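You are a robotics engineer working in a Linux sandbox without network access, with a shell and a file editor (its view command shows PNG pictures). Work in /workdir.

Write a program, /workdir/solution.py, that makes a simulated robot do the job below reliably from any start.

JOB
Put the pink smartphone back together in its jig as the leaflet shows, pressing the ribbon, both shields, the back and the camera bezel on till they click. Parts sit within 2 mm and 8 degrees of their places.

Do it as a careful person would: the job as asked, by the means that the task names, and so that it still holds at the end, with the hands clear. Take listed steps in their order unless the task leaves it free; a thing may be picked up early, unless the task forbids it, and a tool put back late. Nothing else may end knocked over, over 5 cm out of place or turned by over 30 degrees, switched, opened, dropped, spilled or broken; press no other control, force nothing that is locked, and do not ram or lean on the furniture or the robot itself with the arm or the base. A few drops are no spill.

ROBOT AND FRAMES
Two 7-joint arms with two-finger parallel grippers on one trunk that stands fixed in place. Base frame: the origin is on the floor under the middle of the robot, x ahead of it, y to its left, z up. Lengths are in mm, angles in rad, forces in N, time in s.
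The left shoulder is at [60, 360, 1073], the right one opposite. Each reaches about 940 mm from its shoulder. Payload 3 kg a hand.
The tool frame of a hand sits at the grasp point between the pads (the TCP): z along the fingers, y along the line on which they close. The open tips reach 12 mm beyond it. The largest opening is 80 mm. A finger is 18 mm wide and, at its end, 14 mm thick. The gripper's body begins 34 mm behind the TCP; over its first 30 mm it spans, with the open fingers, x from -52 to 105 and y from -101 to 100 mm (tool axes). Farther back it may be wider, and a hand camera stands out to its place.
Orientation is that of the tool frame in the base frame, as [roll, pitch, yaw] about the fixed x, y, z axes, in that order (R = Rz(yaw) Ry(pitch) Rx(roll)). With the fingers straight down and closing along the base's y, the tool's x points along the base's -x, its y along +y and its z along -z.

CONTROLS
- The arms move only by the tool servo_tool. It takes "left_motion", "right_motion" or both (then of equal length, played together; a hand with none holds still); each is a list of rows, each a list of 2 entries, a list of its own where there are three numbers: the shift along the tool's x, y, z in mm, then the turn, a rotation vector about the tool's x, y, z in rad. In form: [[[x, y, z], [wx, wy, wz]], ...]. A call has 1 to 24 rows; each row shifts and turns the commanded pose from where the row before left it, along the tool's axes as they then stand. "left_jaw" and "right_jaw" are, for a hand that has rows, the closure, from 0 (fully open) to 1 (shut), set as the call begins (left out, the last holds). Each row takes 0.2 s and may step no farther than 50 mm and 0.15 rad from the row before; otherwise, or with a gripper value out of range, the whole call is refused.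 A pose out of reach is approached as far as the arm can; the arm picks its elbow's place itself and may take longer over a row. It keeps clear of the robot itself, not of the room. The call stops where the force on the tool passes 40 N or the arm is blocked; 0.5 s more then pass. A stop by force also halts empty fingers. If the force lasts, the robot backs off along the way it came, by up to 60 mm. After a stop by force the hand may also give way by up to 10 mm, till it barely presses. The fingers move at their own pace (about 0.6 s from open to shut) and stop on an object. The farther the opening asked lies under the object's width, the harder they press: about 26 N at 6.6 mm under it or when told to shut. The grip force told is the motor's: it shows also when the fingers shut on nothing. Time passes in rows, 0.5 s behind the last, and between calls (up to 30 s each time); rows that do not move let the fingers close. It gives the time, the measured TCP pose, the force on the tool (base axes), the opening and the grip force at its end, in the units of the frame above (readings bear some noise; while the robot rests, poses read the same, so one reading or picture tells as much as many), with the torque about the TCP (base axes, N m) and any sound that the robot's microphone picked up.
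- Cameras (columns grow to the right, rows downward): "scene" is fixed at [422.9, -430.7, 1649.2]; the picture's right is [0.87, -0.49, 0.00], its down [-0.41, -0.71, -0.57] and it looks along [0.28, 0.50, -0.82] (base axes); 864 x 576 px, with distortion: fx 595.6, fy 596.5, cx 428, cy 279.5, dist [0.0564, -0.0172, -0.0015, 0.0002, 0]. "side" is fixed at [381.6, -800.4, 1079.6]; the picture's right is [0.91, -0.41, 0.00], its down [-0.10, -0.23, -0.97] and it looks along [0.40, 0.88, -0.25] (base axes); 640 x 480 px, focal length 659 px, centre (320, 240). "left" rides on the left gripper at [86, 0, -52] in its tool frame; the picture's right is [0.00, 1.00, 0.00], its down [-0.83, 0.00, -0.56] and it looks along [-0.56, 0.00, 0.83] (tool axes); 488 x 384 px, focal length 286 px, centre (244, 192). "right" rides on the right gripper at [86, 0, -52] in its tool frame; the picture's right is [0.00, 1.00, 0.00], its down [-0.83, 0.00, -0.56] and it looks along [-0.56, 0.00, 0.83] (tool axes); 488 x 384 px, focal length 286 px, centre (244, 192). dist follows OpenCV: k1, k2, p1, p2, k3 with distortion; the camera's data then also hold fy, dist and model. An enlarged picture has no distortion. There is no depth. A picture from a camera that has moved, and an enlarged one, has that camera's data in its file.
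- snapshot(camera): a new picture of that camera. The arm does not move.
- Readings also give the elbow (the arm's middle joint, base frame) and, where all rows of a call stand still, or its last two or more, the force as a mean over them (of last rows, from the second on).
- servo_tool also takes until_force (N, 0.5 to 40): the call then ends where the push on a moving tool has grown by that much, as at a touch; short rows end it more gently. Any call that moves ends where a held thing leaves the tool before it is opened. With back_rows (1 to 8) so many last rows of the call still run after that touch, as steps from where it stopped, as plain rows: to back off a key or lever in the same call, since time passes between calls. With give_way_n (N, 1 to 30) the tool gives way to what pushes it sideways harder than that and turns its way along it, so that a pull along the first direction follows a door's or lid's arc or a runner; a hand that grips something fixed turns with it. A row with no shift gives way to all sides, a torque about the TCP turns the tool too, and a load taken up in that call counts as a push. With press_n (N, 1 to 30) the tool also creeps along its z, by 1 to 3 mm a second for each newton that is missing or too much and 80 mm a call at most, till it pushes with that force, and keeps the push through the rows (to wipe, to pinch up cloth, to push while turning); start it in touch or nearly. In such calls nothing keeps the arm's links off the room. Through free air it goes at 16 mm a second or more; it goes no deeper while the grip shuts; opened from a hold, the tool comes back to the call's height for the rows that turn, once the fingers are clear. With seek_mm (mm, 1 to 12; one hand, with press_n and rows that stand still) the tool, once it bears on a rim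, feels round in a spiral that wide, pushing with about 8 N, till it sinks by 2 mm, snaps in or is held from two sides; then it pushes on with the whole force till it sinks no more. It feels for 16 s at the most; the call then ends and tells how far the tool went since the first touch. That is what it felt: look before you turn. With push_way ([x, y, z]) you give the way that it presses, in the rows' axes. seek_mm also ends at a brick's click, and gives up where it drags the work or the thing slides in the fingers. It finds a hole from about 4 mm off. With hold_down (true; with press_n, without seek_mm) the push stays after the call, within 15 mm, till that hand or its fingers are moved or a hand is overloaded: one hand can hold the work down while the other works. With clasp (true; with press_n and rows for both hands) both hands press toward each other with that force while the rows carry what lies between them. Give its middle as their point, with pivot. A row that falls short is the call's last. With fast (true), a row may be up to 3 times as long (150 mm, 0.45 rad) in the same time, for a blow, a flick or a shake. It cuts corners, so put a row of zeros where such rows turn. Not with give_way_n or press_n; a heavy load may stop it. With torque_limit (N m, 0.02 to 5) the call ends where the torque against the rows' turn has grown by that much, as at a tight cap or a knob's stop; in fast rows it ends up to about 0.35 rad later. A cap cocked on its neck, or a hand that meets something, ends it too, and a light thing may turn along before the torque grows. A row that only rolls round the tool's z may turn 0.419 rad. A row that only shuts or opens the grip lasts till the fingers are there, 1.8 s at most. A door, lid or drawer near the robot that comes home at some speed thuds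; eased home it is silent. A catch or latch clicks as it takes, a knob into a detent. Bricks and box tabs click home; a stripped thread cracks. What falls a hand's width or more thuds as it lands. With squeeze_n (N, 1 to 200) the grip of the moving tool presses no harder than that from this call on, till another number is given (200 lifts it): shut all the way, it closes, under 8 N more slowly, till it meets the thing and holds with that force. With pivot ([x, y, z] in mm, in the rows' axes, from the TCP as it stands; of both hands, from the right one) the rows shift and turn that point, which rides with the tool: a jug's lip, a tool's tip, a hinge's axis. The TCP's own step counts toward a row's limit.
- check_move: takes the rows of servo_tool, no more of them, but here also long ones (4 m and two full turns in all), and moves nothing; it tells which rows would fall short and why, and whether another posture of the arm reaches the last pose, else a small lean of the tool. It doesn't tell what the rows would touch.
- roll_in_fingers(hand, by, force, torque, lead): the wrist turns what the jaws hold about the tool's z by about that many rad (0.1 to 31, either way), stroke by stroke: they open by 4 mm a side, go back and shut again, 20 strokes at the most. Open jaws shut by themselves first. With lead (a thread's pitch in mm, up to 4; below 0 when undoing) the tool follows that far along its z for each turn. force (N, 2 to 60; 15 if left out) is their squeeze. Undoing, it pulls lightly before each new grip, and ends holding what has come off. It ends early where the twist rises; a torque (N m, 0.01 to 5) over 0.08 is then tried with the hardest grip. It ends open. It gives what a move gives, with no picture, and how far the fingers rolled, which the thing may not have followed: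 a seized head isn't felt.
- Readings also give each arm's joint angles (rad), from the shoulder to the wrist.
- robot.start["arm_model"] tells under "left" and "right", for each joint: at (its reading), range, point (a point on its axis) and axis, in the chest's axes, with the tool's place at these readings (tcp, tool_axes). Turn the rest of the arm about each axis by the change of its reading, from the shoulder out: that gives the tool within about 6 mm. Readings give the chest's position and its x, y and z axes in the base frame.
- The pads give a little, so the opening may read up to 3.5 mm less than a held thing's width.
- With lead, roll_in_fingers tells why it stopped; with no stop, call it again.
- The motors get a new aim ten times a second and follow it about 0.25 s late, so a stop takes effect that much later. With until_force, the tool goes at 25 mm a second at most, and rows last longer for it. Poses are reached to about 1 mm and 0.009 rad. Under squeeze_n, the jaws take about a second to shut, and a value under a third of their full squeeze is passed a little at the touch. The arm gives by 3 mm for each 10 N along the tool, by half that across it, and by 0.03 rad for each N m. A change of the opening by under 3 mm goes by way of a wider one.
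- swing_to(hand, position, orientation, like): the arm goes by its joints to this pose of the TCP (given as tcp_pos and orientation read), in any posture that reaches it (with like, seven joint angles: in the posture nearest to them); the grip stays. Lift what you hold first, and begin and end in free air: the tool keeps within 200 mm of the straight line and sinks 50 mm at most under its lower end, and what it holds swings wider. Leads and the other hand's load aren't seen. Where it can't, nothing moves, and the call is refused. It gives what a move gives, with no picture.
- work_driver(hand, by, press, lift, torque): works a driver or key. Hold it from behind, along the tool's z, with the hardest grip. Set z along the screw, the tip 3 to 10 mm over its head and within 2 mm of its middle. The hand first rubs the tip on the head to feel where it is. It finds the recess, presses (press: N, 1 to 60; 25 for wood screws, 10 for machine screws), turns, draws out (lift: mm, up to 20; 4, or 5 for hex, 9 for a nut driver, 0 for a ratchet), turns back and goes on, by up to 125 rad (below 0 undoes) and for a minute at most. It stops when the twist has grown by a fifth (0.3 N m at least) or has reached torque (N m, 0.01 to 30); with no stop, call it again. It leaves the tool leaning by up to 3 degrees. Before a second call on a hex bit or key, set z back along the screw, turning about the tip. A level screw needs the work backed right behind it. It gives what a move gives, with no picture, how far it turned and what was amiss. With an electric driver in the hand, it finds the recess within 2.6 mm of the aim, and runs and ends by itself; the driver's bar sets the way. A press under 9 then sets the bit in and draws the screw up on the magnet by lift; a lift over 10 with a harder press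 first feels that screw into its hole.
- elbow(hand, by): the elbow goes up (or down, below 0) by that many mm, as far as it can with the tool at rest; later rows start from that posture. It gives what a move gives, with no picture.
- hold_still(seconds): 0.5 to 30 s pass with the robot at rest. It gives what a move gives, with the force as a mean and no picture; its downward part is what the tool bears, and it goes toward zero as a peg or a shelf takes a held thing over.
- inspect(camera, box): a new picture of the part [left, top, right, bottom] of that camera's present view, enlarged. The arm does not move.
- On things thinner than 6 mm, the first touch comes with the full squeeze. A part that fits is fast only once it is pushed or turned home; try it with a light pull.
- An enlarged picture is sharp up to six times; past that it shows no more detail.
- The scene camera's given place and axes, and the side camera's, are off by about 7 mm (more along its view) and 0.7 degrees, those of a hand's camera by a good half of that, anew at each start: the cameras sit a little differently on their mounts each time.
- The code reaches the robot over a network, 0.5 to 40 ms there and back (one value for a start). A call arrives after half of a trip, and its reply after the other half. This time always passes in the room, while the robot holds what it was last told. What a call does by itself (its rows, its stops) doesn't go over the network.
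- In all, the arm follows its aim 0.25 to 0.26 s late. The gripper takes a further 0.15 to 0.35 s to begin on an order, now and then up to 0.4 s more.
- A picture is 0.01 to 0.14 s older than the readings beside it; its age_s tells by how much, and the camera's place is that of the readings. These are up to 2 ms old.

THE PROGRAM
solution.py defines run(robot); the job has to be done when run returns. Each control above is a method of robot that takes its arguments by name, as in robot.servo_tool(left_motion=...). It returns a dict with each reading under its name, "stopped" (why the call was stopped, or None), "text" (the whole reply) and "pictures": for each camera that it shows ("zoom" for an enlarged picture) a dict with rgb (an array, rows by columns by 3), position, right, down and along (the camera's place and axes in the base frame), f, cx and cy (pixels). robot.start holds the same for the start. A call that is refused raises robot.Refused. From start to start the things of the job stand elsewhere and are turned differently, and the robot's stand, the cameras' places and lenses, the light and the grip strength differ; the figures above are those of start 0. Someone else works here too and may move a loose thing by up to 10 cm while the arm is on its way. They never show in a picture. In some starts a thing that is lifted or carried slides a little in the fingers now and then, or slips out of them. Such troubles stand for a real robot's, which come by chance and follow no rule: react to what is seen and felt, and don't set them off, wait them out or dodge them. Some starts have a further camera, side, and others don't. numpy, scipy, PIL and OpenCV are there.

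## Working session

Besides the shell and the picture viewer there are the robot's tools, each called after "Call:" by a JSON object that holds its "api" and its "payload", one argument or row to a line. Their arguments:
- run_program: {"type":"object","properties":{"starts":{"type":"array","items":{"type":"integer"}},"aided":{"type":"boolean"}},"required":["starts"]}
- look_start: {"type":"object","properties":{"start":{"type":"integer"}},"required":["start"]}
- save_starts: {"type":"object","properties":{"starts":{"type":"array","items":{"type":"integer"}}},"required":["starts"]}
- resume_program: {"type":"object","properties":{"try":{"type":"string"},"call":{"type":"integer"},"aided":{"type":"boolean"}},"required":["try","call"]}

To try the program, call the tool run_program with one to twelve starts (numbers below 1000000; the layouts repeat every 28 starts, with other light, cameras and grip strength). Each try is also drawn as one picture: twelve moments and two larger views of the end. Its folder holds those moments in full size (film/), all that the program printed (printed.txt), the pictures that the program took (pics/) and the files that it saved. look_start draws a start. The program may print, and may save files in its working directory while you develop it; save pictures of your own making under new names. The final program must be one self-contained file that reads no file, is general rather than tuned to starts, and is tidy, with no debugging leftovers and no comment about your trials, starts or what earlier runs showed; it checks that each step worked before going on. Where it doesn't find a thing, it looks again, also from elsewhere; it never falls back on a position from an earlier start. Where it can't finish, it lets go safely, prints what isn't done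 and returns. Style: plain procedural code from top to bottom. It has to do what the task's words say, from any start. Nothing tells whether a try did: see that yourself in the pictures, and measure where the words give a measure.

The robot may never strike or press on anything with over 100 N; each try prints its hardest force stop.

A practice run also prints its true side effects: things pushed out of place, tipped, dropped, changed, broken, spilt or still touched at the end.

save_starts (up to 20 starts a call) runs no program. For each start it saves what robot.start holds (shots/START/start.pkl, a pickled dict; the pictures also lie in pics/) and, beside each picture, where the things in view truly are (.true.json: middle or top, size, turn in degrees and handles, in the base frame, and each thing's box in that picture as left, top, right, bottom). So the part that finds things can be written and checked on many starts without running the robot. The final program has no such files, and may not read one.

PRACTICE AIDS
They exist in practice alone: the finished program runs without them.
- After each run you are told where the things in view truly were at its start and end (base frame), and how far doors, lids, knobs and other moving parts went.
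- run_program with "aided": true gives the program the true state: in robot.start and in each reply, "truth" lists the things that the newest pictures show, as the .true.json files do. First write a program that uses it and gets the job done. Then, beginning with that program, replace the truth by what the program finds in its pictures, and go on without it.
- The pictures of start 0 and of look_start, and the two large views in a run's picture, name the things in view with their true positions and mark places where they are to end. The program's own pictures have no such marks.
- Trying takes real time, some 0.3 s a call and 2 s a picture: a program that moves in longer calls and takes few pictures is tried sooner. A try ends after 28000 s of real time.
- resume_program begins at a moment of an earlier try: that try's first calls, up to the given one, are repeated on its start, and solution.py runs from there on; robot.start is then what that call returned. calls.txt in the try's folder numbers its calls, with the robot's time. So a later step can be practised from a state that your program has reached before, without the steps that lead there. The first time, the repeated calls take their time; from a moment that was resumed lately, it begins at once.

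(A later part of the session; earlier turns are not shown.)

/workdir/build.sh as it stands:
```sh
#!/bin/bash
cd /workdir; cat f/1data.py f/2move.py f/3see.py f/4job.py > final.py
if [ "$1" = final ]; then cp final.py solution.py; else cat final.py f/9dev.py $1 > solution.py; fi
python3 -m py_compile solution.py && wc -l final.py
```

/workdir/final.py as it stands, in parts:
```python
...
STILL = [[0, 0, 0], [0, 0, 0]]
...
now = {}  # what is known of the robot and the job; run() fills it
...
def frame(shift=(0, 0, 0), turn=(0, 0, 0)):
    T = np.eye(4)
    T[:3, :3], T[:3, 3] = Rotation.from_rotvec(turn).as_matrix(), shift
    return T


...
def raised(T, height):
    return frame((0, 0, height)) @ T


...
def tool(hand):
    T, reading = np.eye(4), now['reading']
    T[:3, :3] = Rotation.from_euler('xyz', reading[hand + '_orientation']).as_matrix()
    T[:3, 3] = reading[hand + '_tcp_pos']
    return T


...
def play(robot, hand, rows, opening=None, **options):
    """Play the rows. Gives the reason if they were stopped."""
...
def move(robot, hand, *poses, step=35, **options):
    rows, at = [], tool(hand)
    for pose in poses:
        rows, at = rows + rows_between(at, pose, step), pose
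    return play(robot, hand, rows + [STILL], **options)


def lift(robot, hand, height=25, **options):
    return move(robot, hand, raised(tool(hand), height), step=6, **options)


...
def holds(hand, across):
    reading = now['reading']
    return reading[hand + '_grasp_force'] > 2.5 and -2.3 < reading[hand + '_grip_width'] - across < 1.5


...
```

```bash
cd /workdir && cat f/4job.py
```

```text
# ---------------------------------------------------------------- the phone and its jig
def place(name):
    return now['phone'] @ frame(PARTS[name][3])


def body(name, T):
    length, width, height = PARTS[name][:3]
    return T, (-length / 2 - .1, -width / 2 - .1, 0), (length / 2 + .1, width / 2 + .1, height - .3)


def bodies(*but):
    return [body(name, place(name)) for name in now['fitted'] if name not in but]


def phone_outlines(names):
    """The outlines of the chassis with these parts in it."""
    return OUTLINES['chassis'] * ('back' not in names) + [
        (x + PARTS[name][3][0], y + PARTS[name][3][1], length, width, foot + PARTS[name][3][2], top + PARTS[name][3][2], *rest)
        for name in names if name in ('back', 'bezel') or 'back' not in names
        for x, y, length, width, foot, top, *rest in OUTLINES[name]]


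def sight_phone(view, hand, shift=0, boxes=()):
    """Measure the phone anew, within shift mm of where it was. Tells whether the view shows it there."""
    outlines = phone_outlines([name for name in now['fitted'] if name in CLICKING])
    view = behind(view, [*boxes, *bodies('back')])
    last = level(*now['phone'][:2, 3], now['deck'][hand], yaw_of(now['phone']))
    T, share = refine([view], outlines, last, STEADY, (4, 3, 2, 2))
    if shift:
        moved = refine([view], outlines, search(view, outlines, last, shift, shift / 100), LYING)
        if moved[1] > share + (.1 if norm(moved[0][:2, 3] - T[:2, 3]) > 1 else -.03):
            T, share = moved
    if share > .55:
        now['phone'] = T
    return share > .55


def spot_phone(robot, hand):
    """Find the phone roughly, from high up."""
    x, y = now['phone'][:2, 3]
    for dx, dy, lean in ((-40, 0, .6), (0, 130, .4), (0, -130, .4), (-120, 0, .6)):
        point = (x + dx, y + dy, TABLE + DECK)
        look_from(robot, hand, point, 0, lean, 360, opening=80)
        found = spot(shoot(robot, hand, point, 500), phone_outlines(now['fitted']), TABLE + DECK, 1)
        if found and found[0][0] > .42:
            now['phone'] = found[0][1]
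            return
    raise RuntimeError('the phone is not to be seen')


def find_phone(robot, hand):
    """Measure the phone from close by, where it was or wherever it now is."""
    for lean in (.4, .4, .2):
        look_from(robot, hand, now['phone'][:3, 3], 0, lean, 200, opening=80)
        if sight_phone(shoot(robot, hand, now['phone'][:3, 3], 170), hand, 12):
            return
        spot_phone(robot, hand)
    raise RuntimeError('the phone cannot be measured')


def calibrate(robot, hand):
    """Find how the hand's camera really sits, and the chassis, from several views of the empty chassis."""
    outlines, free = OUTLINES['chassis'], (20, 20, 20, .03, .03, .1)
    for attempt in range(3):
        tools, seen = [], []
        for yaw, lean in ((0, .75), (.7, .2), (0, .1), (-.7, .3), (-1.3, .2), (-.4, .55)):
            look_from(robot, hand, now['phone'][:3, 3], yaw * SIDE[hand], lean, 160, opening=80)
            view = shoot(robot, hand, now['phone'][:3, 3], 135)
            T, _ = refine([view], outlines, search(view, outlines, now['phone'], 22, .08), free, (12, 10, 8, 6))
            T, share = refine([view], outlines, T, free, (4, 3, 2, 2))
            if share > .6:
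                tools.append(view['tool'])
                seen.append(inv(view['eye']) @ T)

        def misfit(x):
            camera, chassis = MOUNT @ frame(x[:3], x[3:6]), level(*x[6:])
            return np.concatenate([apart(chassis, A @ camera @ B) / [.13, .13, .1, .0012, .0012, .0008]
                                   for A, B in zip(tools, seen)] + [x[:6] / [5, 5, 5, .008, .008, .008]])

        if len(seen) >= 5:
            best = least_squares(misfit, np.r_[np.zeros(6), now['phone'][:3, 3], yaw_of(now['phone'])],
                                 x_scale='jac', loss='soft_l1', f_scale=2)
            if np.sqrt(np.mean(best.fun ** 2)) < 2.5:
                now['camera'][hand] = MOUNT @ frame(best.x[:3], best.x[3:6])
                now['phone'], now['deck'][hand] = level(*best.x[6:]), best.x[8]
                return
        spot_phone(robot, hand)
    raise RuntimeError(f'the {hand} camera cannot be calibrated')


def pull_jig(robot, hand):
    """Draw the jig, by the chassis in it, to where both hands can work on all of it."""
    hold = level(-15, 0, 9) @ leaning(.35)
    for attempt in range(4):
        distance = min(130 - now['pulled'], now['phone'][0, 3] - 635)
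        if distance < 20:
            return
        travel(robot, hand, raised(now['phone'] @ hold, 25), opening=80)
        if sight_phone(shoot(robot, hand, now['phone'][:3, 3], 110), hand, 6):
            before = now['phone'][0, 3]
            if not move(robot, hand, now['phone'] @ hold, step=5, until_force=5):
                play(robot, hand, [STILL] * 7, opening=0, squeeze_n=16)
                if holds(hand, 66):
                    # Bearing down keeps the chassis from riding up over the jig's stops.
                    play(robot, hand, [STILL] * 4, press_n=6, push_way=downward(hand))
                    move(robot, hand, frame((-distance, 0, 0)) @ tool(hand), step=7, press_n=6, push_way=downward(hand))
                    now['phone'] = level(*(tool(hand) @ inv(hold))[:3, 3], yaw_of(now['phone']))
                    now['pulled'] += before - now['phone'][0, 3]
            let_go(robot, hand, 80)
        find_phone(robot, hand)
    raise RuntimeError('the jig cannot be drawn within reach')


def push_jig_back(robot):
    """Push the jig by its near end, with the back of a finger, as far as it was drawn."""
    if now['pulled'] < 15:
        return
    hand, gap = use(robot, nearer()), 6
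    find_phone(robot, hand)
    for attempt in range(5):
        before = now['phone'][0, 3]
        start = now['phone'] @ level(-88 - 14 - gap, 0, -2, SIDE[hand] * np.pi / 2) @ leaning(0)
        travel(robot, hand, raised(start, 40), opening=0)
        if not move(robot, hand, start, step=5, until_force=4):
            move(robot, hand, frame((now['pulled'] + gap, 0, 0)) @ start, step=4, until_force=25)
            now['phone'] = frame((max(0, tool(hand)[0, 3] - start[0, 3] - gap), 0, 0)) @ now['phone']
            move(robot, hand, frame((-8, 0, 0)) @ tool(hand), step=4)
        lift(robot, hand, 45)
        find_phone(robot, hand)
        now['pulled'] -= now['phone'][0, 3] - before
        if now['pulled'] < 15:
            return
    raise RuntimeError('the jig is not back in its place')


# ---------------------------------------------------------------- finding and taking a part
def posts(hand):
    return now['deck'][hand] - DECK + POSTS


def survey(robot, hand, x, y, tiled):
    """Views from high over the point: one wide, or four closer ones for small parts."""
    look_from(robot, hand, (x - 45, y, posts(hand)), 0, .6, 370, opening=0)
    tiles = [(x + dx, y + dy, posts(hand)) for dx in (-72, 72) for dy in (-92, 92)]
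    return [shoot(robot, hand, tile, 195) for tile in tiles] if tiled else [shoot(robot, hand, (x, y, posts(hand)), 550)]


def sightings(views, hand, name, mat=None):
    """Where the part may be in these views, likeliest first; never where another part has been fitted."""
    found = [pair for view in views for pair in spot(view, OUTLINES[name], posts(hand), PARTS[name][5], mat=mat)]
    return [T for _, T in distinct([(score, T) for score, T in found if not is_fitted(T, name)], max(PARTS[name][:2]) / 2)]


def is_fitted(T, name):
    """Whether what was taken for this part, at T, is another part of its layer that is already in the phone."""
    return any(norm(T[:2, 3] - place(other)[:2, 3]) < 5 and PARTS[other][3][2] == PARTS[name][3][2] for other in now['fitted'])


def find(robot, hand, name, guesses, yaw, misses):
    """Look for the part: where it is expected, then round there, then over the hand's side of the table."""
    small, side = hand == 'left', SIDE[hand]
    x, y = guesses[0][:2, 3] if guesses else (750, 200 * side)
    for station in ((x, y), (790, 350 * side), (700, 230 * side), (x + 40, y - 80 * side), (670, 100 * side), None):
        for guess in guesses:
            found = examine(robot, hand, name, guess, yaw, misses)
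            if found:
                return found
        if station:
            views = survey(robot, hand, *station, small)
            guesses = sightings(views, hand, name) if small else sightings(views, hand, name, TEAL)[:2] + sightings(views, hand, name)[:2]
    raise RuntimeError(f'the {name} is not to be found')


def examine(robot, hand, name, guess, yaw, misses):
    """Look closely at what may be the part, then from over the grip. Gives (pose, grip, width gripped) or None."""
    outlines, size, turns = OUTLINES[name], max(PARTS[name][:2]), PARTS[name][5]
    point = (*guess[:2, 3], posts(hand))
    look_close(robot, hand, point, .45, size, min(80, PARTS[name][1] + 14))
    above = shoot(robot, hand, point, 1.2 * size + 45)
    T, share = recognise(above, hand, name)
    if share < .6:
        return None
    # Of the turns in which the part looks the same, take the one nearest to the expected yaw.
    T = T @ level(0, 0, 0, round((yaw - yaw_of(T)) * turns / 2 / np.pi) * 2 * np.pi / turns)
    for look in range(2):
        guess, grip, across = choose_grip(robot, hand, name, T, misses)
        opening = min(80, across + (14 if abs(guess[2, 3] - posts(hand)) < 2 else 8))
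        if travel(robot, hand, raised(guess @ grip, max(22, posts(hand) + 22 - guess[2, 3])), opening=opening):
            return None
        close = shoot(robot, hand, guess[:3, 3], size + 22)
        T, share = measure_aslant([close, above], name, guess)
        if share < .55 or max(abs(apart(guess, T)) / (4, 4, 4, .2, .2, 9)) < 1:
            break
    if np.arccos(min(1, T[2, 2])) * size < 1.5:
        z = posts(hand) if abs(T[2, 3] - posts(hand)) < 1.2 else T[2, 3]
        T, share = refine([close], outlines, level(*T[:2, 3], z, yaw_of(T)), LYING)
    # An empty pocket can pass for a dark part, but for one that lies inside the chassis.
    x, y, z = carry(inv(now['phone']), T[:3, 3])
    return (T, grip, across) if share > .55 and not (abs(x) < 69 and abs(y) < 33 and z < -3) else None


def measure_aslant(views, name, guess):
    """Measure a part that may have come down aslant on something."""
    T, share = measure(views, OUTLINES[name], guess, 4, .03)
    most = np.minimum(.35, 8 / np.array(PARTS[name][1::-1]))
    for a in np.arange(8 if share < .7 else 0) * np.pi / 4:
        fit = measure(views, OUTLINES[name], guess @ frame(turn=(*most * (np.cos(a), np.sin(a)), 0)), 12, .03)
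        if fit[1] > max(.65, share + .05):
            T, share = fit
    return T, share


def recognise(view, hand, name):
    """The part's pose in a close view from above, at whatever height it lies, and the share of its edges that fit."""
    outlines, size, eye = OUTLINES[name], max(PARTS[name][:2]), view['eye'][:3, 3]
    turn, best = .8 if PARTS[name][5] == 4 else .15, (None, 0)
    for score, T in spot(view, outlines, posts(hand), PARTS[name][5], fine=1.5)[:2]:
        if is_fitted(T, name):
            continue
        for z in posts(hand) + np.array([0, -6, 6, -12]):
            guess = frame((T[:3, 3] - eye) * (z - T[2, 3]) / (T[2, 3] - eye[2])) @ T
            fit = refine([view], outlines, search(view, outlines, guess, 2 + size / 30, turn), (5, 5, 1.5, .02, .02, .2))
            if fit[1] > best[1] + .05:
                best = fit
            if best[1] > .8:
                return best
    return best


def headroom(pose, across, margin, boxes):
    """How far the tool must rise from the pose for its fingers, opened margin mm a side, to clear the boxes."""
    tips = carry(pose, [(x, side * (across / 2 + y), 12) for x in range(-9, 10) for y in range(15 + margin) for side in (1, -1)])
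    need = -np.inf
    for T, low, high in boxes:
        own = carry(inv(T), tips)
        over = ((own[:, :2] > np.array(low[:2]) - 1) & (own[:, :2] < np.array(high[:2]) + 1)).all(1)
        need = np.max(high[2] + .3 - own[over, 2], initial=need)
    return need


def phone_boxes():
    return [(now['phone'], (-69, -33, -9), (69, 33, .5)), *bodies()]


def choose_grip(robot, hand, name, T, misses):
    """The part's pose, a tool frame in it that has room and reach, and the width gripped. Each miss skips a choice."""
    length, width, _, _, depth, turns = PARTS[name]
    # Where the other parts stand or stood there are posts, and so there are where this one has fallen off its own.
    stands = [body(other, seen[0]) for other, seen in now['seen'].items()
              if seen and (norm(seen[0][:2, 3] - T[:2, 3]) > 12 or abs(T[2, 3] - posts(hand)) > 2)]
    choices = []
    for turn in np.array([0, .5, -.5, 1]) * np.pi * SIDE[hand]:
        same = round(turn * turns / 2 / np.pi) * 2 * np.pi / turns
        pose, askew = T @ level(0, 0, 0, same), turn - same
        along, across = (width, length) if abs(askew) > 1 else (length, width)
        if across > 70 or abs(askew) > 2 or abs(yaw_of(pose)) > 2.8 or abs(yaw_of(pose) + askew) > 2.3:
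            continue
        for shift in (0, -15, 15) if along > 42 else (0,):
            grips = [level(0, 0, 0, askew) @ frame((shift - 2.5, 0, depth)) @ fingertips(lean) for lean in (.25, .45)]
            need = headroom(pose @ grips[0], across, 5, stands + phone_boxes())
            roll = abs((pose @ grips[0])[2, 1])
            cost = max(0, need) // 1.5 + clearance(name, inv(grips[0]), across) // 5 + roll // .15 + abs(shift) / 30
            choices.append((cost, pose, grips, across))
    choices.sort(key=lambda choice: choice[0])
    for k in range(len(choices)):
        _, pose, grips, across = choices[(k + misses) % len(choices)]
        for grip in grips:
            if reachable(robot, hand, raised(pose @ grip, 25), pose @ grip, raised(place(name) @ grip, 25), place(name) @ grip):
                return pose, grip, across
    raise RuntimeError(f'the {name} lies out of reach')


def holds(hand, across):
    reading = now['reading']
    return reading[hand + '_grasp_force'] > 2.5 and -2.3 < reading[hand + '_grip_width'] - across < 1.5


def let_go(robot, hand, opening):
    play(robot, hand, [STILL] * 4, opening=opening)
    lift(robot, hand)


def in_jaws(held, spread):
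    """A spread given along and across the jaws, in the held part's own axes."""
    return np.array(spread)[[1, 0, 2, 4, 3, 5]] if abs(held[1, 0]) > .7 else spread


def sight_gripped(view, name, held):
    """The pose of a part just gripped, and the share of its edges that fit. It may have tipped about the jaws' line."""
    outlines, T = OUTLINES[name], view['tool'] @ held
    fits = [refine([view], outlines, search(view, outlines, T, 1.5, 0), in_jaws(held, (1, .15, .08, .002, .01, .002)))]
    if fits[0][1] < .55:
        fits += [refine([view], outlines, search(view, outlines, T @ frame(turn=tip * held[1, :3]), 4, 0),
                        in_jaws(held, (1, .5, 1, .005, .1, .003)), (10, 6, 4, 2.5, 2)) for tip in (0, -.2, .2)]
    return max(fits, key=lambda fit: fit[1])


def grasp(robot, hand, name, T, grip, across):
    """Take the part up. Gives its frame in the tool frame, or None."""
    pose = T @ grip
    if not move(robot, hand, raised(pose, 2), step=5, until_force=3):
        if abs(T[2, 3] - posts(hand)) < .5:
            settle(robot, hand, pose, np.eye(4), (0, 0), .6)
        else:
            move(robot, hand, raised(pose, -.6), step=1, until_force=2)
    if tool(hand)[2, 3] - pose[2, 3] > OUTLINES[name][0][5] - PARTS[name][4] + .5:
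        lift(robot, hand)
        return None
    for _ in range(2):
        if not holds(hand, across):
            play(robot, hand, [STILL] * 9, opening=across - 3.5, squeeze_n=10 if across > 15 else 6)
    if holds(hand, across):
        # The jaws have squared the part and drawn it to their middle.
        view = shoot(robot, hand, T[:3, 3], max(PARTS[name][:2]) + 12)
        held = inv(grip)
        held[[0, 2], 3] = (inv(view['tool']) @ T)[[0, 2], 3]
        T, share = sight_gripped(view, name, held)
        if share > .5:
            lift(robot, hand, 22)
            return inv(view['tool']) @ T
    let_go(robot, hand, min(80, across + 10))
    return None


# ---------------------------------------------------------------- putting a part in
def clearance(name, held, across):
    """How far over its place to let the part go, so that neither it nor the opening fingers touch the phone."""
    return max(headroom(place(name) @ inv(held), across, 3, phone_boxes()), 1.5 if name in CLICKING else 2) + .85


def sight_held(view, name, held):
    """The part's frame in the tool frame, in case it has slid in the fingers."""
    outlines, T = OUTLINES[name], view['tool'] @ held
    firm, share = refine([view], outlines, T, in_jaws(held, (.3, .15, .05, .002, .01, .002)))
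    moved = norm(firm[:3, 3] - T[:3, 3]) > .3
    if moved or share < .7:
        fits = [refine([view], outlines, guess, in_jaws(held, (.7, .15, 1.5, .005, .1, .003)), (10, 6, 4, 2.5, 2))
                for guess in (T, raised(T, -1.5), search(view, outlines, T, 5, 0))]
        slid, slid_share = max(fits, key=lambda fit: fit[1])
        if slid_share > max(.55, share + (-.02 if moved else .15)):
            return inv(view['tool']) @ slid
    return held


def deliver(robot, hand, name, held, across):
    """Carry the part over its place, line it up and let it go. Tells whether it got there."""
    length, width = PARTS[name][:2]
    origin, other = tool(hand), 'right' if hand == 'left' else 'left'
    for attempt in range(3):
        beside = raised(place(name) @ inv(held), 24) @ frame((0, -SIDE[hand] * (across / 2 + 25), 0))
        if not holds(hand, across) or travel(robot, hand, beside) or not holds(hand, across):
            return False
        view = shoot(robot, hand, carry(now['phone'], (.6 * PARTS[name][3][0], 0, 0)), 60 + length / 2 + width / 2)
        if sight_phone(view, hand, 6, [body(name, view['tool'] @ held)]):
            break
        travel(robot, hand, overhead(origin))
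        find_phone(robot, other)
        park(robot, other)
    else:
        return False
    within = .25 if length < 42 else .3
    high = raised(place(name) @ inv(held), clearance(name, held, across) + 4)
    if move(robot, hand, raised(high, 12), high, step=10):
        return False
    for attempt in range(6):
        if not holds(hand, across):
            return False
        view = shoot(robot, hand, (tool(hand) @ held)[:3, 3], max(25, length, .8 * width) + 30)
        held = sight_held(view, name, held)
        sight_phone(view, hand, 0, [body(name, view['tool'] @ held)])
        goal = raised(place(name), clearance(name, held, across))
        e = apart(goal, view['tool'] @ held)
        if attempt and max(abs(e[:2])) < within + .04 * attempt and abs(e[2]) < 1 or attempt == 5:
            break
        if settle(robot, hand, goal, held, (length / 2, width / 2), within):
            return False
    let_go(robot, hand, min(80, across + 4))
    return True


def put_down(robot, hand, pose, across):
    """Set what the hand holds down gently where the hand took it from."""
    travel(robot, hand, raised(pose, 22))
    move(robot, hand, raised(pose, -3), step=2, until_force=2.5)
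    let_go(robot, hand, min(80, across + 8))


def bring(robot, hand, name, T, held, across):
    """Deliver the part taken from T, or else put it back. Gives the pose near which it now lies."""
    delivered = False
    try:
        delivered = deliver(robot, hand, name, held, across)
    finally:
        if not delivered and holds(hand, across):
            put_down(robot, hand, T @ inv(held), across)
        elif not delivered:
            T = tool(hand) @ held
            lift(robot, hand, opening=min(80, across + 4))
    return place(name) if delivered else T


def inspect_place(robot, hand, name):
    """How the part lies, as shift and turn from its place, by two views; None if it isn't there."""
    length, width, _, (_, _, depth) = PARTS[name][:4]
    size, views = max(length, width), []
    for lean in (.1, .6):
        look_close(robot, hand, place(name)[:3, 3], lean, size, 60)
        view = shoot(robot, hand, place(name)[:3, 3], max(length, .8 * width) + 35)
        mask = [body(name, place(name))]
        if not (name == 'back' or sight_phone(view, hand, 0, mask) or sight_phone(view, hand, 4, mask)):
            find_phone(robot, hand)
            return None
        views.append((view, now['phone']))
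    # Tie both views to the phone, and leave out what the pocket's rim hides.
    x, y = length / 2 + .3, width / 2 + .3
    rim = [(place(name) @ frame(turn=(0, 0, k * np.pi / 2)), ((x, y)[k % 2], -99, -1), (99, 99, 1.9))
           for k in range(4) if depth < 0]
    views = [dict(view, eye=now['phone'] @ inv(phone) @ view['eye'], screens=view['screens'] + rim + bodies(name, 'back'))
             for view, phone in views]
    # A dark part's own edge doesn't show against its dark pocket, so the rest must fit the better.
    outlines, least = (OUTLINES[name][1:], .7) if OUTLINES[name][0][-1] == DARK else (OUTLINES[name], .53)
    T, share = measure(views[::-1], outlines, place(name), min(3 + size / 6, 12), .2)
    e = apart(place(name), T)
    e[5] *= any(outline[3] for outline in outlines)  # circles show no turn
    return e if share > least and e[2] > -.6 else None


def nudge(robot, hand, name, e):
    """Slide a part that lies a little off its place there, under the edge of the shut fingers."""
    T, goal = place(name) @ frame(e[:3], e[3:]), place(name)
    top = level(*carry(T, (0, 0, PARTS[name][2])), yaw_of(T))
    pose = top @ fingertips(.25)
    travel(robot, hand, raised(pose, 15), opening=0)
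    move(robot, hand, raised(pose, 3), step=3)
    settle(robot, hand, raised(pose, 3), np.eye(4), (0, 0), .6)
    if move(robot, hand, raised(pose, -3), step=1, until_force=2):
        way = goal[:2, 3] - T[:2, 3]
        slide = level(*(T[:2, 3] + way * (1 + .4 / max(norm(way), .5))), 0, -e[5]) @ level(*-T[:2, 3], 0)
        rows = rows_between(tool(hand), slide @ tool(hand), .5, .02)
        play(robot, hand, rows + [STILL], press_n=2, push_way=downward(hand))
    lift(robot, hand)


def press(robot, hand, name):
    """Press on the part's middle with the shut fingers, no harder than it takes to click."""
    pose, snaps = place(name) @ frame((0, 0, PARTS[name][2] + 12)) @ leaning(0), now['snaps']
    travel(robot, hand, raised(pose, 15), opening=0)
    move(robot, hand, raised(pose, 3.5), step=3)
    move(robot, hand, raised(pose, -1), step=.4, until_force=2.5)
    # A hard push on the bezel, which is far from the middle, would lever the back off.
    for force in (3, 4.5, 6) if name == 'bezel' else (4, 7, 10):
        if now['snaps'] == snaps:
            play(robot, hand, [STILL] * 10, press_n=force)
    lift(robot, hand)


def secure(robot, hand):
    """If a part has popped off again, press those that lie open till it is back on."""
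    laid = [name for name in CLICKING if name in now['fitted']]
    for name in 2 * (laid[laid.index('back'):] if 'back' in laid else laid[::-1]):
        if now['snaps'] - now['pops'] < len(laid):
            press(robot, hand, name)


def seat(robot, hand, name):
    """See that the part sits in its place, and click it home if it is to click. Tells whether it does."""
    length, width = PARTS[name][:2]
    pressed, snaps = False, now['snaps']
    for attempt in range(4):
        e = inspect_place(robot, hand, name)
        if e is None or norm(e[:2]) > 4.5 or abs(e[5]) * max(length, width) > 5:
            return False
        proud = e[2] + abs(e[3]) * width / 2 + abs(e[4]) * length / 2
        off = norm(e[:2]) + abs(e[5]) * max(length, width) / 4
        if name not in CLICKING and e[2] < .65 and proud < 1.7 and off < 1.5:
            return True
        pressed = name in CLICKING and off < 1.3 and not pressed
        if pressed:
            press(robot, hand, name)
        elif attempt < 3:
            nudge(robot, hand, name, e)
        if name in CLICKING and now['snaps'] > snaps:
            return True
    return False


def fit(robot, hand, name):
    """Fetch the part and put it in; fetch it again from wherever it ends up if that fails."""
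    guesses, yaw, misses = now['seen'][name], now['yaw'][hand], 0
    for attempt in range(9):
        T, grip, across = find(robot, hand, name, guesses, yaw, misses)
        if attempt == 0 and abs(T[2, 3] - posts(hand)) < .5:
            now['seen'] = {other: [S for S in seen if norm(S[:2, 3] - T[:2, 3]) > 12] for other, seen in now['seen'].items()}
            now['seen'][name] = [T]
            if PARTS[name][5] == 1:
                now['yaw'][hand] = yaw_of(T)
        held = grasp(robot, hand, name, T, grip, across)
        misses = misses + (attempt > 0) if held is None else 0
        if held is not None:
            T = bring(robot, hand, name, T, held, across)
        if norm(T[:2, 3] - place(name)[:2, 3]) < 5 and seat(robot, hand, name):
            now['fitted'].append(name)
            return
        guesses, yaw = [T], yaw_of(T)
    raise RuntimeError(f'the {name} will not go into its place')


# ---------------------------------------------------------------- the job
def use(robot, hand):
    """Work with this hand from now on, with the other out of its way."""
    if now['hand'] not in (hand, None):
        park(robot, now['hand'])
    now['hand'] = hand
    return hand


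def nearer():
    return 'left' if now['phone'][1, 3] > 0 else 'right'


def stand_clear(robot):
    """Park both hands, first the one that was at work."""
    for hand in ('left', 'right') if now['hand'] == 'left' else ('right', 'left'):
        park(robot, hand)


def assemble(robot):
    stand_clear(robot)
    spot_phone(robot, use(robot, 'left'))
    first = use(robot, nearer())
    calibrate(robot, first)
    pull_jig(robot, first)
    calibrate(robot, use(robot, 'right' if first == 'left' else 'left'))
    # The small parts lie on the left, the large ones on the right.
    hands = {name: 'left' if max(PARTS[name][:2]) < 42 else 'right' for name in PARTS}
    for name in PARTS:
        hand = use(robot, hands[name])
        if name not in now['seen']:
            small = hand == 'left'
            views = survey(robot, hand, 750, 290 if small else -230, small)
            now['seen'].update({other: sightings(views, hand, other, None if small else TEAL)
                                for other in PARTS if hands[other] == hand})
        fit(robot, hand, name)
        secure(robot, hand)
    if now['snaps'] - now['pops'] < len(CLICKING):
        raise RuntimeError('a part has popped off and will not click home')


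def run(robot):
    now.update(reading=robot.start, snaps=0, pops=0, hand=None, phone=level(780, 30, TABLE + DECK), pulled=0.0,
               camera=dict.fromkeys(SIDE, MOUNT), deck=dict.fromkeys(SIDE, TABLE + DECK),
               gaps={hand: [] for hand in SIDE}, yaw=dict.fromkeys(SIDE, 0), seen={}, fitted=[])
    troubles = []
    for step in (assemble, push_jig_back, stand_clear):
        try:
            step(robot)
        except (RuntimeError, robot.Refused) as trouble:
            troubles.append(str(trouble))
    troubles += [f'the {name} is not fitted' for name in PARTS if name not in now['fitted']]
    print('Not done: ' + '; '.join(troubles) if troubles else 'The phone is together.')
```

```bash
cd /workdir && cat f/9dev.py; echo ------; cat f/xc.py; echo -----; cat mkres.py; echo ----; cat stats.py; echo ---; cat t12.py t13.py t18.py
```

```text
# ================================================================ development logging
import pickle, time, traceback
np.set_printoptions(precision=2, suppress=True, linewidth=220)
LOG = open('log.txt', 'w'); VIEWS = []; STACK = []; EVENTS = []
def fmt(x):
    if isinstance(x, np.ndarray) and x.shape == (4, 4):
        tilt = np.degrees(np.arccos(min(1, abs(x[2, 2]))))
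        return '<%.1f %.1f %.1f y%.1f%s>' % (*x[:3, 3], np.degrees(yaw_of(x)), ' t%.1f' % tilt if tilt > .5 else '')
    if isinstance(x, np.ndarray) and x.shape == (6,): return '[%.2f %.2f %.2f | %.1f %.1f %.1f]' % (*x[:3], *np.degrees(x[3:]))
    if isinstance(x, (tuple, list)): return '(' + ' '.join(map(fmt, x)) + ')'
    if isinstance(x, (float, np.floating)): return '%.2f' % x
    return str(x)
def say(*a):
    print('%4.0f c%d' % (now['reading']['time_s'], CALLS[0]), '.' * len(STACK), *map(fmt, a), file=LOG, flush=True)
CALLS = [0]; FINDS = {}
def flush(keep):
    while len(VIEWS) > keep:
        v = VIEWS.pop(0); raw = np.clip(v['image'][..., ::-1], 0, 255).astype('u1').copy(); im = raw.copy(); txt = ''
        for k, (nm, (vv, o, T, share)) in enumerate(v['fits'].items()):
            for p in contour(vv, o, T)[1]: cv2.circle(im, tuple(np.round(p * 16).astype(int)), 10, (0, 0, 255) if nm == 'chassis' else (0, 255, 0), -1, cv2.LINE_AA, 4)
            txt += ' %.2f' % share
        im = im[::-1, ::-1].copy(); cv2.putText(im, txt, (380, 378), 0, .5, (0, 255, 255), 1)
        cv2.imwrite(v['tag'] + '.jpg', im, [1, 85])
        pickle.dump((dict(v, image=cv2.imencode('.png', raw)[1], fits={n: (f[0]['screens'], f[0]['eye'], f[2], f[3]) for n, f in v['fits'].items()})), open(v['tag'] + '.pkl', 'wb'))
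NV = [0]; PART = ['']
_shoot = shoot
def shoot(*a):
    v = _shoot(*a); v['fits'] = {}; v['tag'] = 'n%03d_%s_%s' % (NV[0], PART[0].replace(' ', '')[:6], STACK[-1][:7] if STACK else ''); NV[0] += 1
    v['state'] = {k: (list(now[k]) if isinstance(now[k], list) else now[k]) for k in ('phone', 'fitted', 'deck', 'hand')}
    flush(2); VIEWS.append(v); return v
def oname(o): return ([n for n in OUTLINES if OUTLINES[n] is o or OUTLINES[n][1:] == o] + ['chassis'])[0]
def mark(views, o, r):
    for v in views: v['fits'][oname(o)] = (v, o, *r)
_refine = refine
def refine(views, o, *a):
    r = _refine(views, o, *a); mark(views, o, r); LAST[0] = r; return r
LAST = [None]
_measure = measure
def measure(views, o, *a):
    r = _measure(views, o, *a); mark(views, o, r); say('measure', views[0]['tag'][:4], r); return r
HEARD = ['']
_note = note
def note(reply):
    HEARD[0] += str(reply.get('heard') or ''); return _note(reply)
_play = play
def play(robot, hand, rows, opening=None, **options):
    h = len(HEARD[0]); r = _play(robot, hand, rows, opening, **options); rd = now['reading']; now['heard'] = HEARD[0]
    q = rd[hand + '_joint angles']
    if abs(q[4]) > 2: say('WRIST', q, tool(hand))
    if r or len(now['heard']) > h:
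        say('!', now['heard'][h:], (r or '')[:90], tool(hand), 'w', rd[hand + '_grip_width'], 'F', rd[hand + '_wrist_force'], options.get('press_n', ''))
        if now['heard'][h:] not in ('', 'snap') or 'left the tool' in (r or '') or 'block' in (r or ''): EVENTS.append('%s:%s' % (PART[0][:6], now['heard'][h:] or r[:25]))
    return r
def logged(fn, after=None):
    def g(*a, **k):
        if fn.__name__ == 'fit': PART[0] = a[2]; say('==', a[2])
        if fn.__name__ in ('nudge', 'put_down') or fn.__name__ == 'find' and FINDS.setdefault(PART[0], []).append(0) is None and len(FINDS[PART[0]]) > 1: EVENTS.append('%s:%s' % (PART[0][:6], fn.__name__))
        c = CALLS[0]; before = now['phone']; STACK.append(fn.__name__)
        try: r = fn(*a, **k)
        finally: STACK.pop()
        t = after(r, a, c, before) if after else (r,)
        if t is not None: say(fn.__name__, *t)
        return r
    globals()[fn.__name__] = g
for fn in (fit, nudge, press, seat, deliver, put_down, inspect_place): logged(fn)
logged(find, lambda r, a, c, b: None)
logged(park, lambda r, a, c, b: (a[1], EVENTS.append('unwind')) if len(STACK) else None)
logged(survey, lambda r, a, c, b: a[2:4])
logged(sightings, lambda r, a, c, b: (a[2], *r))
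logged(examine, lambda r, a, c, b: (r and (r[0], r[2], LAST[0][1]),))
logged(recognise, lambda r, a, c, b: (a[0]['tag'][:4], r, mark([a[0]], OUTLINES[a[2]], r) if r[0] is not None else ''))
logged(grasp, lambda r, a, c, b: (r is not None and apart(inv(a[4]), r), 'w', now['reading'][a[1] + '_grip_width'], now['reading'][a[1] + '_grasp_force'], LAST[0][1]))
logged(settle, lambda r, a, c, b: (CALLS[0] - c, apart(a[2], tool(a[1]) @ a[3]), r or ''))
logged(sight_held, lambda r, a, c, b: (a[0]['tag'][:4], '' if r is a[2] else ('SLID', apart(a[2], r)), 'at', apart(place(a[1]), a[0]['tool'] @ r), LAST[0][1]))
logged(sight_phone, lambda r, a, c, b: (a[0]['tag'][:4], apart(b, now['phone']), LAST[0][1]))
for fn in (spot_phone, find_phone, pull_jig, push_jig_back): logged(fn, lambda r, a, c, b: (now['hand'], now['phone'], now['pulled']))
logged(calibrate, lambda r, a, c, b: (a[1], apart(MOUNT, now['camera'][a[1]]), now['phone']))
logged(travel, lambda r, a, c, b: r and (r, a[2], tool(a[1]), now['reading'][a[1] + '_joint angles']))
logged(reachable, lambda r, a, c, b: None if r else (a[3], a[5]))
_ls = least_squares
def least_squares(*a, **k):
    r = _ls(*a, **k); say('lsq', len(r.fun), np.sqrt(np.mean(r.fun ** 2))); return r
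class Counting:
    def __init__(s, r): s.r = r
    def __getattr__(s, n):
        x = getattr(s.r, n)
        if n in ('start', 'Refused'): return x
        def g(**k):
            CALLS[0] += 1; r = x(**k)
            if n in ('check_move', 'inspect') and r.get('heard'): say('HEARD IN', n, r['heard']); EVENTS.append('heard in ' + n)
            if n == 'check_move' and 'every row is in reach' not in r['text']: say('CM', r['text'][:330].replace('\n', ' '), now['reading'][now['hand'] + '_joint angles'])
            return r
        return g
_run = run
def run(robot):
    try: _run(Counting(robot))
    except Exception: traceback.print_exc(file=LOG); print(traceback.format_exc()[-600:])
    flush(0); LOG.flush(); print('calls', CALLS[0], 'pics', NV[0], ' '.join(EVENTS)[:400])
------
def run(robot):
    now.update(reading=robot.start, snaps=0, pops=0); h = 'left'; rng = np.random.default_rng(1)
    gf = lambda: '%.1f/%.0f' % (now['reading'][h + '_grip_width'], now['reading'][h + '_grasp_force'])
    out = []; P = tool(h)
    for k in range(60):
        play(robot, h, [STILL] * 4, opening=24)
        Q = frame((0, rng.uniform(-.4, .4), rng.uniform(-.3, .5))) @ P
        move(robot, h, raised(Q, 3), Q, step=3); Q = tool(h); t = now['reading']['time_s']
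        r0 = play(robot, h, [STILL] * 9, opening=6.5, squeeze_n=6); s = gf() + '(%.1f)' % (now['reading']['time_s'] - t) + '!' * bool(r0)
        if not holds(h, 10): play(robot, h, [STILL] * 9, opening=6.5, squeeze_n=6); s += '+' + gf()
        r = lift(robot, h, 22); out.append(s + '>' + gf() + (r or '')[:30])
        if not holds(h, 10): break
        move(robot, h, raised(Q, 2), step=6); move(robot, h, raised(Q, .1), step=2)
    print(len(out), *out)
-----
# usage: python3 mkres.py RUN nNNN  -> prints a python snippet that rebuilds `now` as it stood at that view
import sys, glob, pickle, numpy as np
run, tag = sys.argv[1:3]
cams = {}; st = None
for f in sorted(glob.glob(f'runs/{run}/n*.pkl')):
    v = pickle.load(open(f, 'rb'))
    st = v['state']
    if 'calibra' not in f and 'inspect' in f: cams[st['hand']] = np.linalg.inv(v['tool']) @ v['eye']
    if f.split('/')[-1].startswith(tag): break
r = lambda a: 'np.array(%s)' % np.round(a, 6).tolist()
print(f"""def restore(robot):
    now.update(reading=robot.hold_still(seconds=.5), snaps={sum(n in ('ribbon','lower shield','upper shield','back','bezel') for n in st['fitted'])}, pops=0, hand={st['hand']!r}, phone={r(st['phone'])}, pulled=128.0,
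               camera={{{', '.join(f'{h!r}: {r(c)}' for h, c in cams.items())}}}, deck={ {h: round(float(z), 2) for h, z in st['deck'].items()} },
               gaps={{hand: [] for hand in SIDE}}, yaw=dict.fromkeys(SIDE, 0), seen={{}}, fitted={st['fitted']})
""")
----
import re, glob, sys, numpy as np, collections
np.set_printoptions(precision=2, suppress=True, linewidth=200)
num = lambda s: [float(x) for x in re.findall(r'-?\d+\.\d+', s)]
R = collections.defaultdict(list); press = collections.defaultdict(list)
for pat in sys.argv[1:]:
  for f in sorted(glob.glob(f'runs/{pat}*/log.txt')):
    part = None; rec = None; n = 0
    for l in open(f):
        if ' == ' in l: part = l.split('== ')[1].strip(); n = 0
        elif ' grasp [' in l: rec = dict(run=f[5:-8], F=num(l.split(' w ')[1])[1], g=num(l.split('grasp')[1])[:6]); n += 1
        elif 'sight_held' in l and rec: rec['at'] = num(l.split(' at ')[1])[:6]
        elif ' measure ' in l: share = num(l)[-1]
        elif 'inspect_place [' in l and rec and 'at' in rec:
            rec['e'] = num(l.split('inspect_place')[1]); rec['share'] = share
            if n == 1: R[part].append(rec)
            rec = None
        elif '! snap' in l: press[part].append(l.split(')')[-1].strip() + ('p' if 'pop' in l else ''))
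for p, rs in R.items():
    E = np.array([r['e'] for r in rs]); A = np.array([r['at'] for r in rs]); F = np.array([r['F'] for r in rs]); S = np.array([r['share'] for r in rs])
    print('%-13s n%d rel z %.1f(%.1f..%.1f) F>15:%d share %.2f/%.2f  med' % (p, len(rs), np.median(A[:, 2]), A[:, 2].min(), A[:, 2].max(), (F > 15).sum(), S.min(), np.median(S)), np.median(E, 0), 'mad', 1.5 * np.median(abs(E - np.median(E, 0)), 0), ' '.join(press[p]))
    for r in rs:
        e = np.array(r['e'])
        if (e[2] > .45 and not press[p]) or np.hypot(*e[:2]) > .7 or abs(e[5]) > (1.5 if press[p] else 4): print('     ', r['run'], 'F', r['F'], 'at', np.array(r['at'])[[0, 1, 2, 5]], '->', e, r['share'])
---
import sys,glob,pickle,re,numpy as np,cv2
from final import *
np.set_printoptions(precision=2,suppress=True,linewidth=200)
def load(f):
    v=pickle.load(open(f,'rb')); v['image']=cv2.imdecode(v['image'],1)[...,::-1].astype('f4'); return v
OFF={'logic board':(62,52),'socket board':(62,-12),'loudspeaker':(62,-66),'silver camera':(0,58),'gold camera':(0,0),'black camera':(0,-58),'earpiece':(-56,58),'coin motor':(-56,0),'bezel':(-56,-58)}
def cases():
    for d in sorted(glob.glob('runs/036*')+glob.glob('runs/044*')+glob.glob('runs/046*')+glob.glob('runs/047*')+glob.glob('runs/048*')):
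        t=open(d+'/log.txt').read()
        m=re.search(r'== logic board.*?examine \(<(\S+) (\S+) (\S+) y(\S+?)[ >]',t,re.S); x,y,z,a=map(float,m.groups())
        B=level(x,y,z,np.radians(a))@level(-62,-52,0)
        vs=[load(f) for f in sorted(glob.glob(d+'/n*__survey.pkl'))[:4]]
        yield d,vs,{n:B@level(*o,0) for n,o in OFF.items()}
if __name__=='__main__':
    ims=[]
    for d,vs,P in cases():
        for v in vs:
            p=project(v,P['black camera'][:3,3]+(0,0,3)).astype(int)
            if 20<p[0]<468 and 20<p[1]<364:
                im=cv2.resize(v['image'][p[1]-20:p[1]+20,p[0]-20:p[0]+20,::-1].astype('u1'),None,fx=4,fy=4,interpolation=cv2.INTER_CUBIC); cv2.putText(im,d[5:].replace('_start',' '),(2,12),0,.4,(0,0,255)); ims.append(im); break
        else: print('unseen',d)
    while len(ims)%8: ims.append(0*ims[0])
    cv2.imwrite('v/a.png',np.vstack([np.hstack(ims[i:i+8]) for i in range(0,len(ims),8)]))
import sys,glob,pickle,re,numpy as np,cv2
import final
from final import *
from t12 import load
names=list(PARTS)
def insp(vs,name,outlines):
    now.update(phone=vs[-1]['state']['phone'],fitted=names[:names.index(name)])
    length, width, _, (_, _, depth) = PARTS[name][:4]
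    views=[(v,v['fits']['chassis'][2]) for v in vs]; now['phone']=views[-1][1]
    x, y = length / 2 + .3, width / 2 + .3
    rim = [(place(name) @ frame(turn=(0, 0, k * np.pi / 2)), ((x, y)[k % 2], -99, -1), (99, 99, 1.9)) for k in range(4) if depth < 0]
    views = [dict(view, eye=now['phone'] @ inv(phone) @ view['eye'], screens=view['screens'] + rim + bodies(name, 'back')) for view, phone in views]
    T, share = measure(views[::-1], outlines, place(name), 4, .2)
    st=[]
    for v in views:
        pts,pix,nor,con=contour(v,outlines,T)
        st.append(np.median(edges(v,pix,nor,con,2)[1]) if len(pts)>3 else 0)
    return apart(place(name),T),share,st
if __name__=='__main__':
    name='black camera'
    for d in sorted(glob.glob('runs/044*')+glob.glob('runs/046*')):
        out=d[5:].ljust(12)
        for tag in ('blackc','earpie'):
            fs=sorted(glob.glob(f'{d}/n*_{tag}_inspect.pkl'))[-2:]
            if len(fs)<2: out+=' '*70; continue
            vs=[load(f) for f in fs]
            for con in (1,0):
                o=[(*OUTLINES[name][1][:6],con,*OUTLINES[name][1][7:])]
                e,s,st=insp(vs,name,o); out+=' | %4.1f z%5.2f s%.2f %4.1f %4.1f'%(norm(e[:2]),e[2],s,*st)
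        print(out)
from t13 import *
name='black camera'; R=[];E=[]
for d in sorted(glob.glob('runs/04[4689]*')):
    for tag,L in (('blackc',R),('earpie',E)):
        fs=sorted(glob.glob(f'{d}/n*_{tag}_inspect.pkl'))[-2:]
        if len(fs)<2: continue
        vs=[load(f) for f in fs]
        try: e,s,st=insp(vs,name,OUTLINES[name][1:])
        except KeyError: continue
        L.append('%.2f z%.2f %.1f %s %s'%(s,e[2],norm(e[:2]),d[5:],fs[0].split('/')[-1][:4]))
print('real',len(R),sum(r.startswith('0.00') for r in R),sorted(R)[:3],sorted(R)[-3:]); print('empty',len(E),[e for e in E if float(e.split()[1][1:])>-2.5])
```

```bash
cd /workdir && cat > f/xc.py <<'EOF'
def run(robot):
    now.update(reading=robot.start, snaps=0, pops=0); h = 'left'; rng = np.random.default_rng(1)
    gf = lambda: '%.1f/%.0f' % (now['reading'][h + '_grip_width'], now['reading'][h + '_grasp_force'])
    out = []; P = tool(h)
    for k in range(50):
        play(robot, h, [STILL] * 4, opening=24)
        Q = frame((0, rng.uniform(-.4, .4), rng.uniform(-.3, .5))) @ P
        move(robot, h, raised(Q, 3), Q, step=3); Q = tool(h); t = now['reading']['time_s']
        r0 = play(robot, h, [STILL] * 9, opening=6.5, squeeze_n=6); s = gf()
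        play(robot, h, [STILL] * 3); s += ',' + gf()
        if not holds(h, 10): play(robot, h, [STILL] * 9, opening=6.5, squeeze_n=6); s += '+' + gf()
        r = lift(robot, h, 22); out.append(s + '>' + gf() + (r or '')[:30])
        if not holds(h, 10): break
        move(robot, h, raised(Q, 2), step=6); move(robot, h, raised(Q, .1), step=2)
    print(len(out), *out)
EOF
./build.sh f/xc.py
```

```text
1019 final.py
```

Call:
{"api": "resume_program", "payload": {
  "try": "054_start92",
  "call": 270
}}

```text
start 92: the program ran to its end; ended at 551 s after 111 calls; force stops 0; side effects: pr jig was pushed out of place; picture: runs/059_start92/film.png
truly, at the start (base frame, mm): blue logic board middle [830.0, 302.0, 754.0], turned -76.0 degrees; green socket board middle [845.0, 240.0, 754.0], turned -76.0 degrees; loudspeaker module middle [858.0, 188.0, 755.0], turned -76.0 degrees; large silver camera middle [768.0, 293.0, 756.0], turned -76.0 degrees; gold wide camera middle [782.0, 237.0, 756.0], turned -76.0 degrees; small black camera middle [796.0, 180.0, 755.0], turned -76.0 degrees; red earpiece middle [714.0, 280.0, 755.0], turned -76.0 degrees; coin motor middle [728.0, 223.0, 755.0], turned -76.0 degrees; silver flat battery middle [854.0, -236.0, 755.0], turned -82.0 degrees; orange ribbon strip middle [850.0, -313.0, 753.0], turned -82.0 degrees; steel upper shield middle [761.0, -249.0, 755.0], turned -82.0 degrees; black lower shield middle [728.0, -318.0, 755.0], turned -82.0 degrees; pink back shell middle [828.0, -401.0, 756.0], turned -82.0 degrees; camera bezel middle [742.0, 167.0, 754.0], turned -76.0 degrees; teal sorting board middle [807.0, -321.0, 748.0], turned -82.0 degrees; pink phone chassis middle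 [765.0, -20.0, 757.0], turned -90.0 degrees
truly, at the end (base frame, mm): blue logic board middle [677.0, -28.0, 758.0], turned -91.0 degrees; green socket board middle [584.0, -17.0, 758.0], turned -91.0 degrees; loudspeaker module middle [584.0, -39.0, 759.0], turned -90.0 degrees; large silver camera middle [697.0, 1.0, 760.0], turned -91.0 degrees; gold wide camera middle [682.0, 1.0, 760.0], turned -90.0 degrees; coin motor middle [741.0, 227.0, 748.0], turned -66.0 degrees; silver flat battery middle [854.0, -236.0, 755.0], turned -82.0 degrees; orange ribbon strip middle [850.0, -313.0, 753.0], turned -82.0 degrees; steel upper shield middle [761.0, -249.0, 755.0], turned -82.0 degrees; black lower shield middle [728.0, -318.0, 755.0], turned -82.0 degrees; pink back shell middle [828.0, -401.0, 756.0], turned -82.0 degrees; camera bezel middle [742.0, 167.0, 754.0], turned -76.0 degrees; white sorting board middle [782.0, 237.0, 746.0], turned -76.0 degrees; pink phone chassis middle [640.0, -19.0, 757.0], turned -90.0 degrees; aluminium phone jig middle [640.0, -19.0, 749.0], turned -90.0 degrees; smartphone leaflet middle [1069.0, -1.0, 873.0], turned -93.0 degrees
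16 8.9/14,8.9/14>8.9/14 9.5/5,9.5/5>9.5/4 9.0/14,9.0/15>9.0/15 9.4/4,9.4/4>9.4/4 8.9/14,8.9/15>8.9/15 9.4/4,9.4/4>9.4/4 8.6/14,8.6/14>8.6/14 9.2/6,9.2/6>9.2/6 8.9/15,8.9/15>8.9/15 9.2/4,9.2/5>9.2/4 8.6/15,8.6/15>9.4/6 8.7/15,8.7/16>8.7/15 9.4/6,9.4/5>9.4/6 9.0/15,9.0/15>9.0/15 9.5/5,9.5/4>9.5/5 7.7/0,7.7/0+7.7/0>7.7/0
```

```bash
cd /workdir && grep -n -A25 "== coin motor" runs/054_start92/log.txt | cut -c1-220 | head -50; sed -n 262,285p runs/054_start92/calls.txt | cut -c1-260; ls runs/059_start92 runs/059_start92/film; grep -h "left the tool" runs/04[4689]*/log.txt runs/054*/log.txt | wc -l
```

```text
174: 346 c257  == coin motor
175- 352 c259 ... recognise n083 (<727.5 223.4 752.2 y4.3> 0.85) None
176- 354 c262 ... measure n084 (<727.7 223.3 753.2 y14.3> 0.92)
177- 354 c262 .. examine (<727.7 223.3 753.2 y14.3> 10 1.00)
178- 361 c269 .. settle 6 [-0.49 -0.33 0.27 | -0.1 -0.1 0.1] 
179- 366 c272 . grasp [0.01 -0.03 0.26 | 0.0 0.4 -0.0] w 7.80 0.00 0.97
180- 366 c272 . deliver False
181- 370 c275 ... recognise n086 (<724.5 228.7 753.1 y4.3> 0.40) None
182- 370 c275 .. examine None
183- 374 c280 .. survey 727.86 224.16
184- 374 c280 .. sightings coin motor <720.7 229.8 753.2 y0.0>
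185- 377 c282 ... recognise n091 (<722.5 228.6 752.9 y-8.6> 0.46) None
186- 377 c282 .. examine None
187- 381 c287 .. survey 790 350
188- 381 c287 .. sightings coin motor <721.8 231.1 753.2 y0.0> <793.8 187.1 753.2 y0.0> <780.2 242.9 753.2 y0.0>
189- 385 c289 ... recognise n096 (<721.9 228.4 747.3 y4.3> 0.44) None
190- 385 c289 .. examine None
191- 387 c291 ... recognise n097 (None 0) 
192- 387 c291 .. examine None
193- 388 c293 ... recognise n098 (None 0) 
194- 388 c293 .. examine None
195- 392 c298 .. survey 700 230
196- 392 c298 .. sightings coin motor <720.9 230.2 753.2 y0.0>
197- 395 c300 ... recognise n103 (<722.6 228.3 753.0 y4.3> 0.36) None
198- 395 c300 .. examine None
199- 399 c305 .. survey 767.86 144.16
262 353.7 s inspect
263 355.4 s servo_tool
264 356.6 s servo_tool
265 357.5 s servo_tool
266 358.4 s servo_tool
267 359.3 s servo_tool
268 360.2 s servo_tool
269 361.1 s servo_tool
270 364.5 s servo_tool
271 364.5 s inspect
272 366.2 s servo_tool
273 367.9 s servo_tool
274 370.0 s servo_tool
275 370.0 s inspect
276 374.0 s servo_tool
277 374.1 s inspect
278 374.1 s inspect
279 374.1 s inspect
280 374.1 s inspect
281 377.1 s servo_tool
282 377.1 s inspect
283 381.3 s servo_tool
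284 381.3 s inspect
285 381.4 s inspect
runs/059_start92:
calls.txt
film
film.png
log.txt
printed.txt
solution.py

runs/059_start92/film:
00_361s.png
01_383s.png
02_383s.png
03_406s.png
04_429s.png
05_453s.png
06_453s.png
07_477s.png
08_503s.png
09_530s.png
10_530s.png
11_551s.png
33
```

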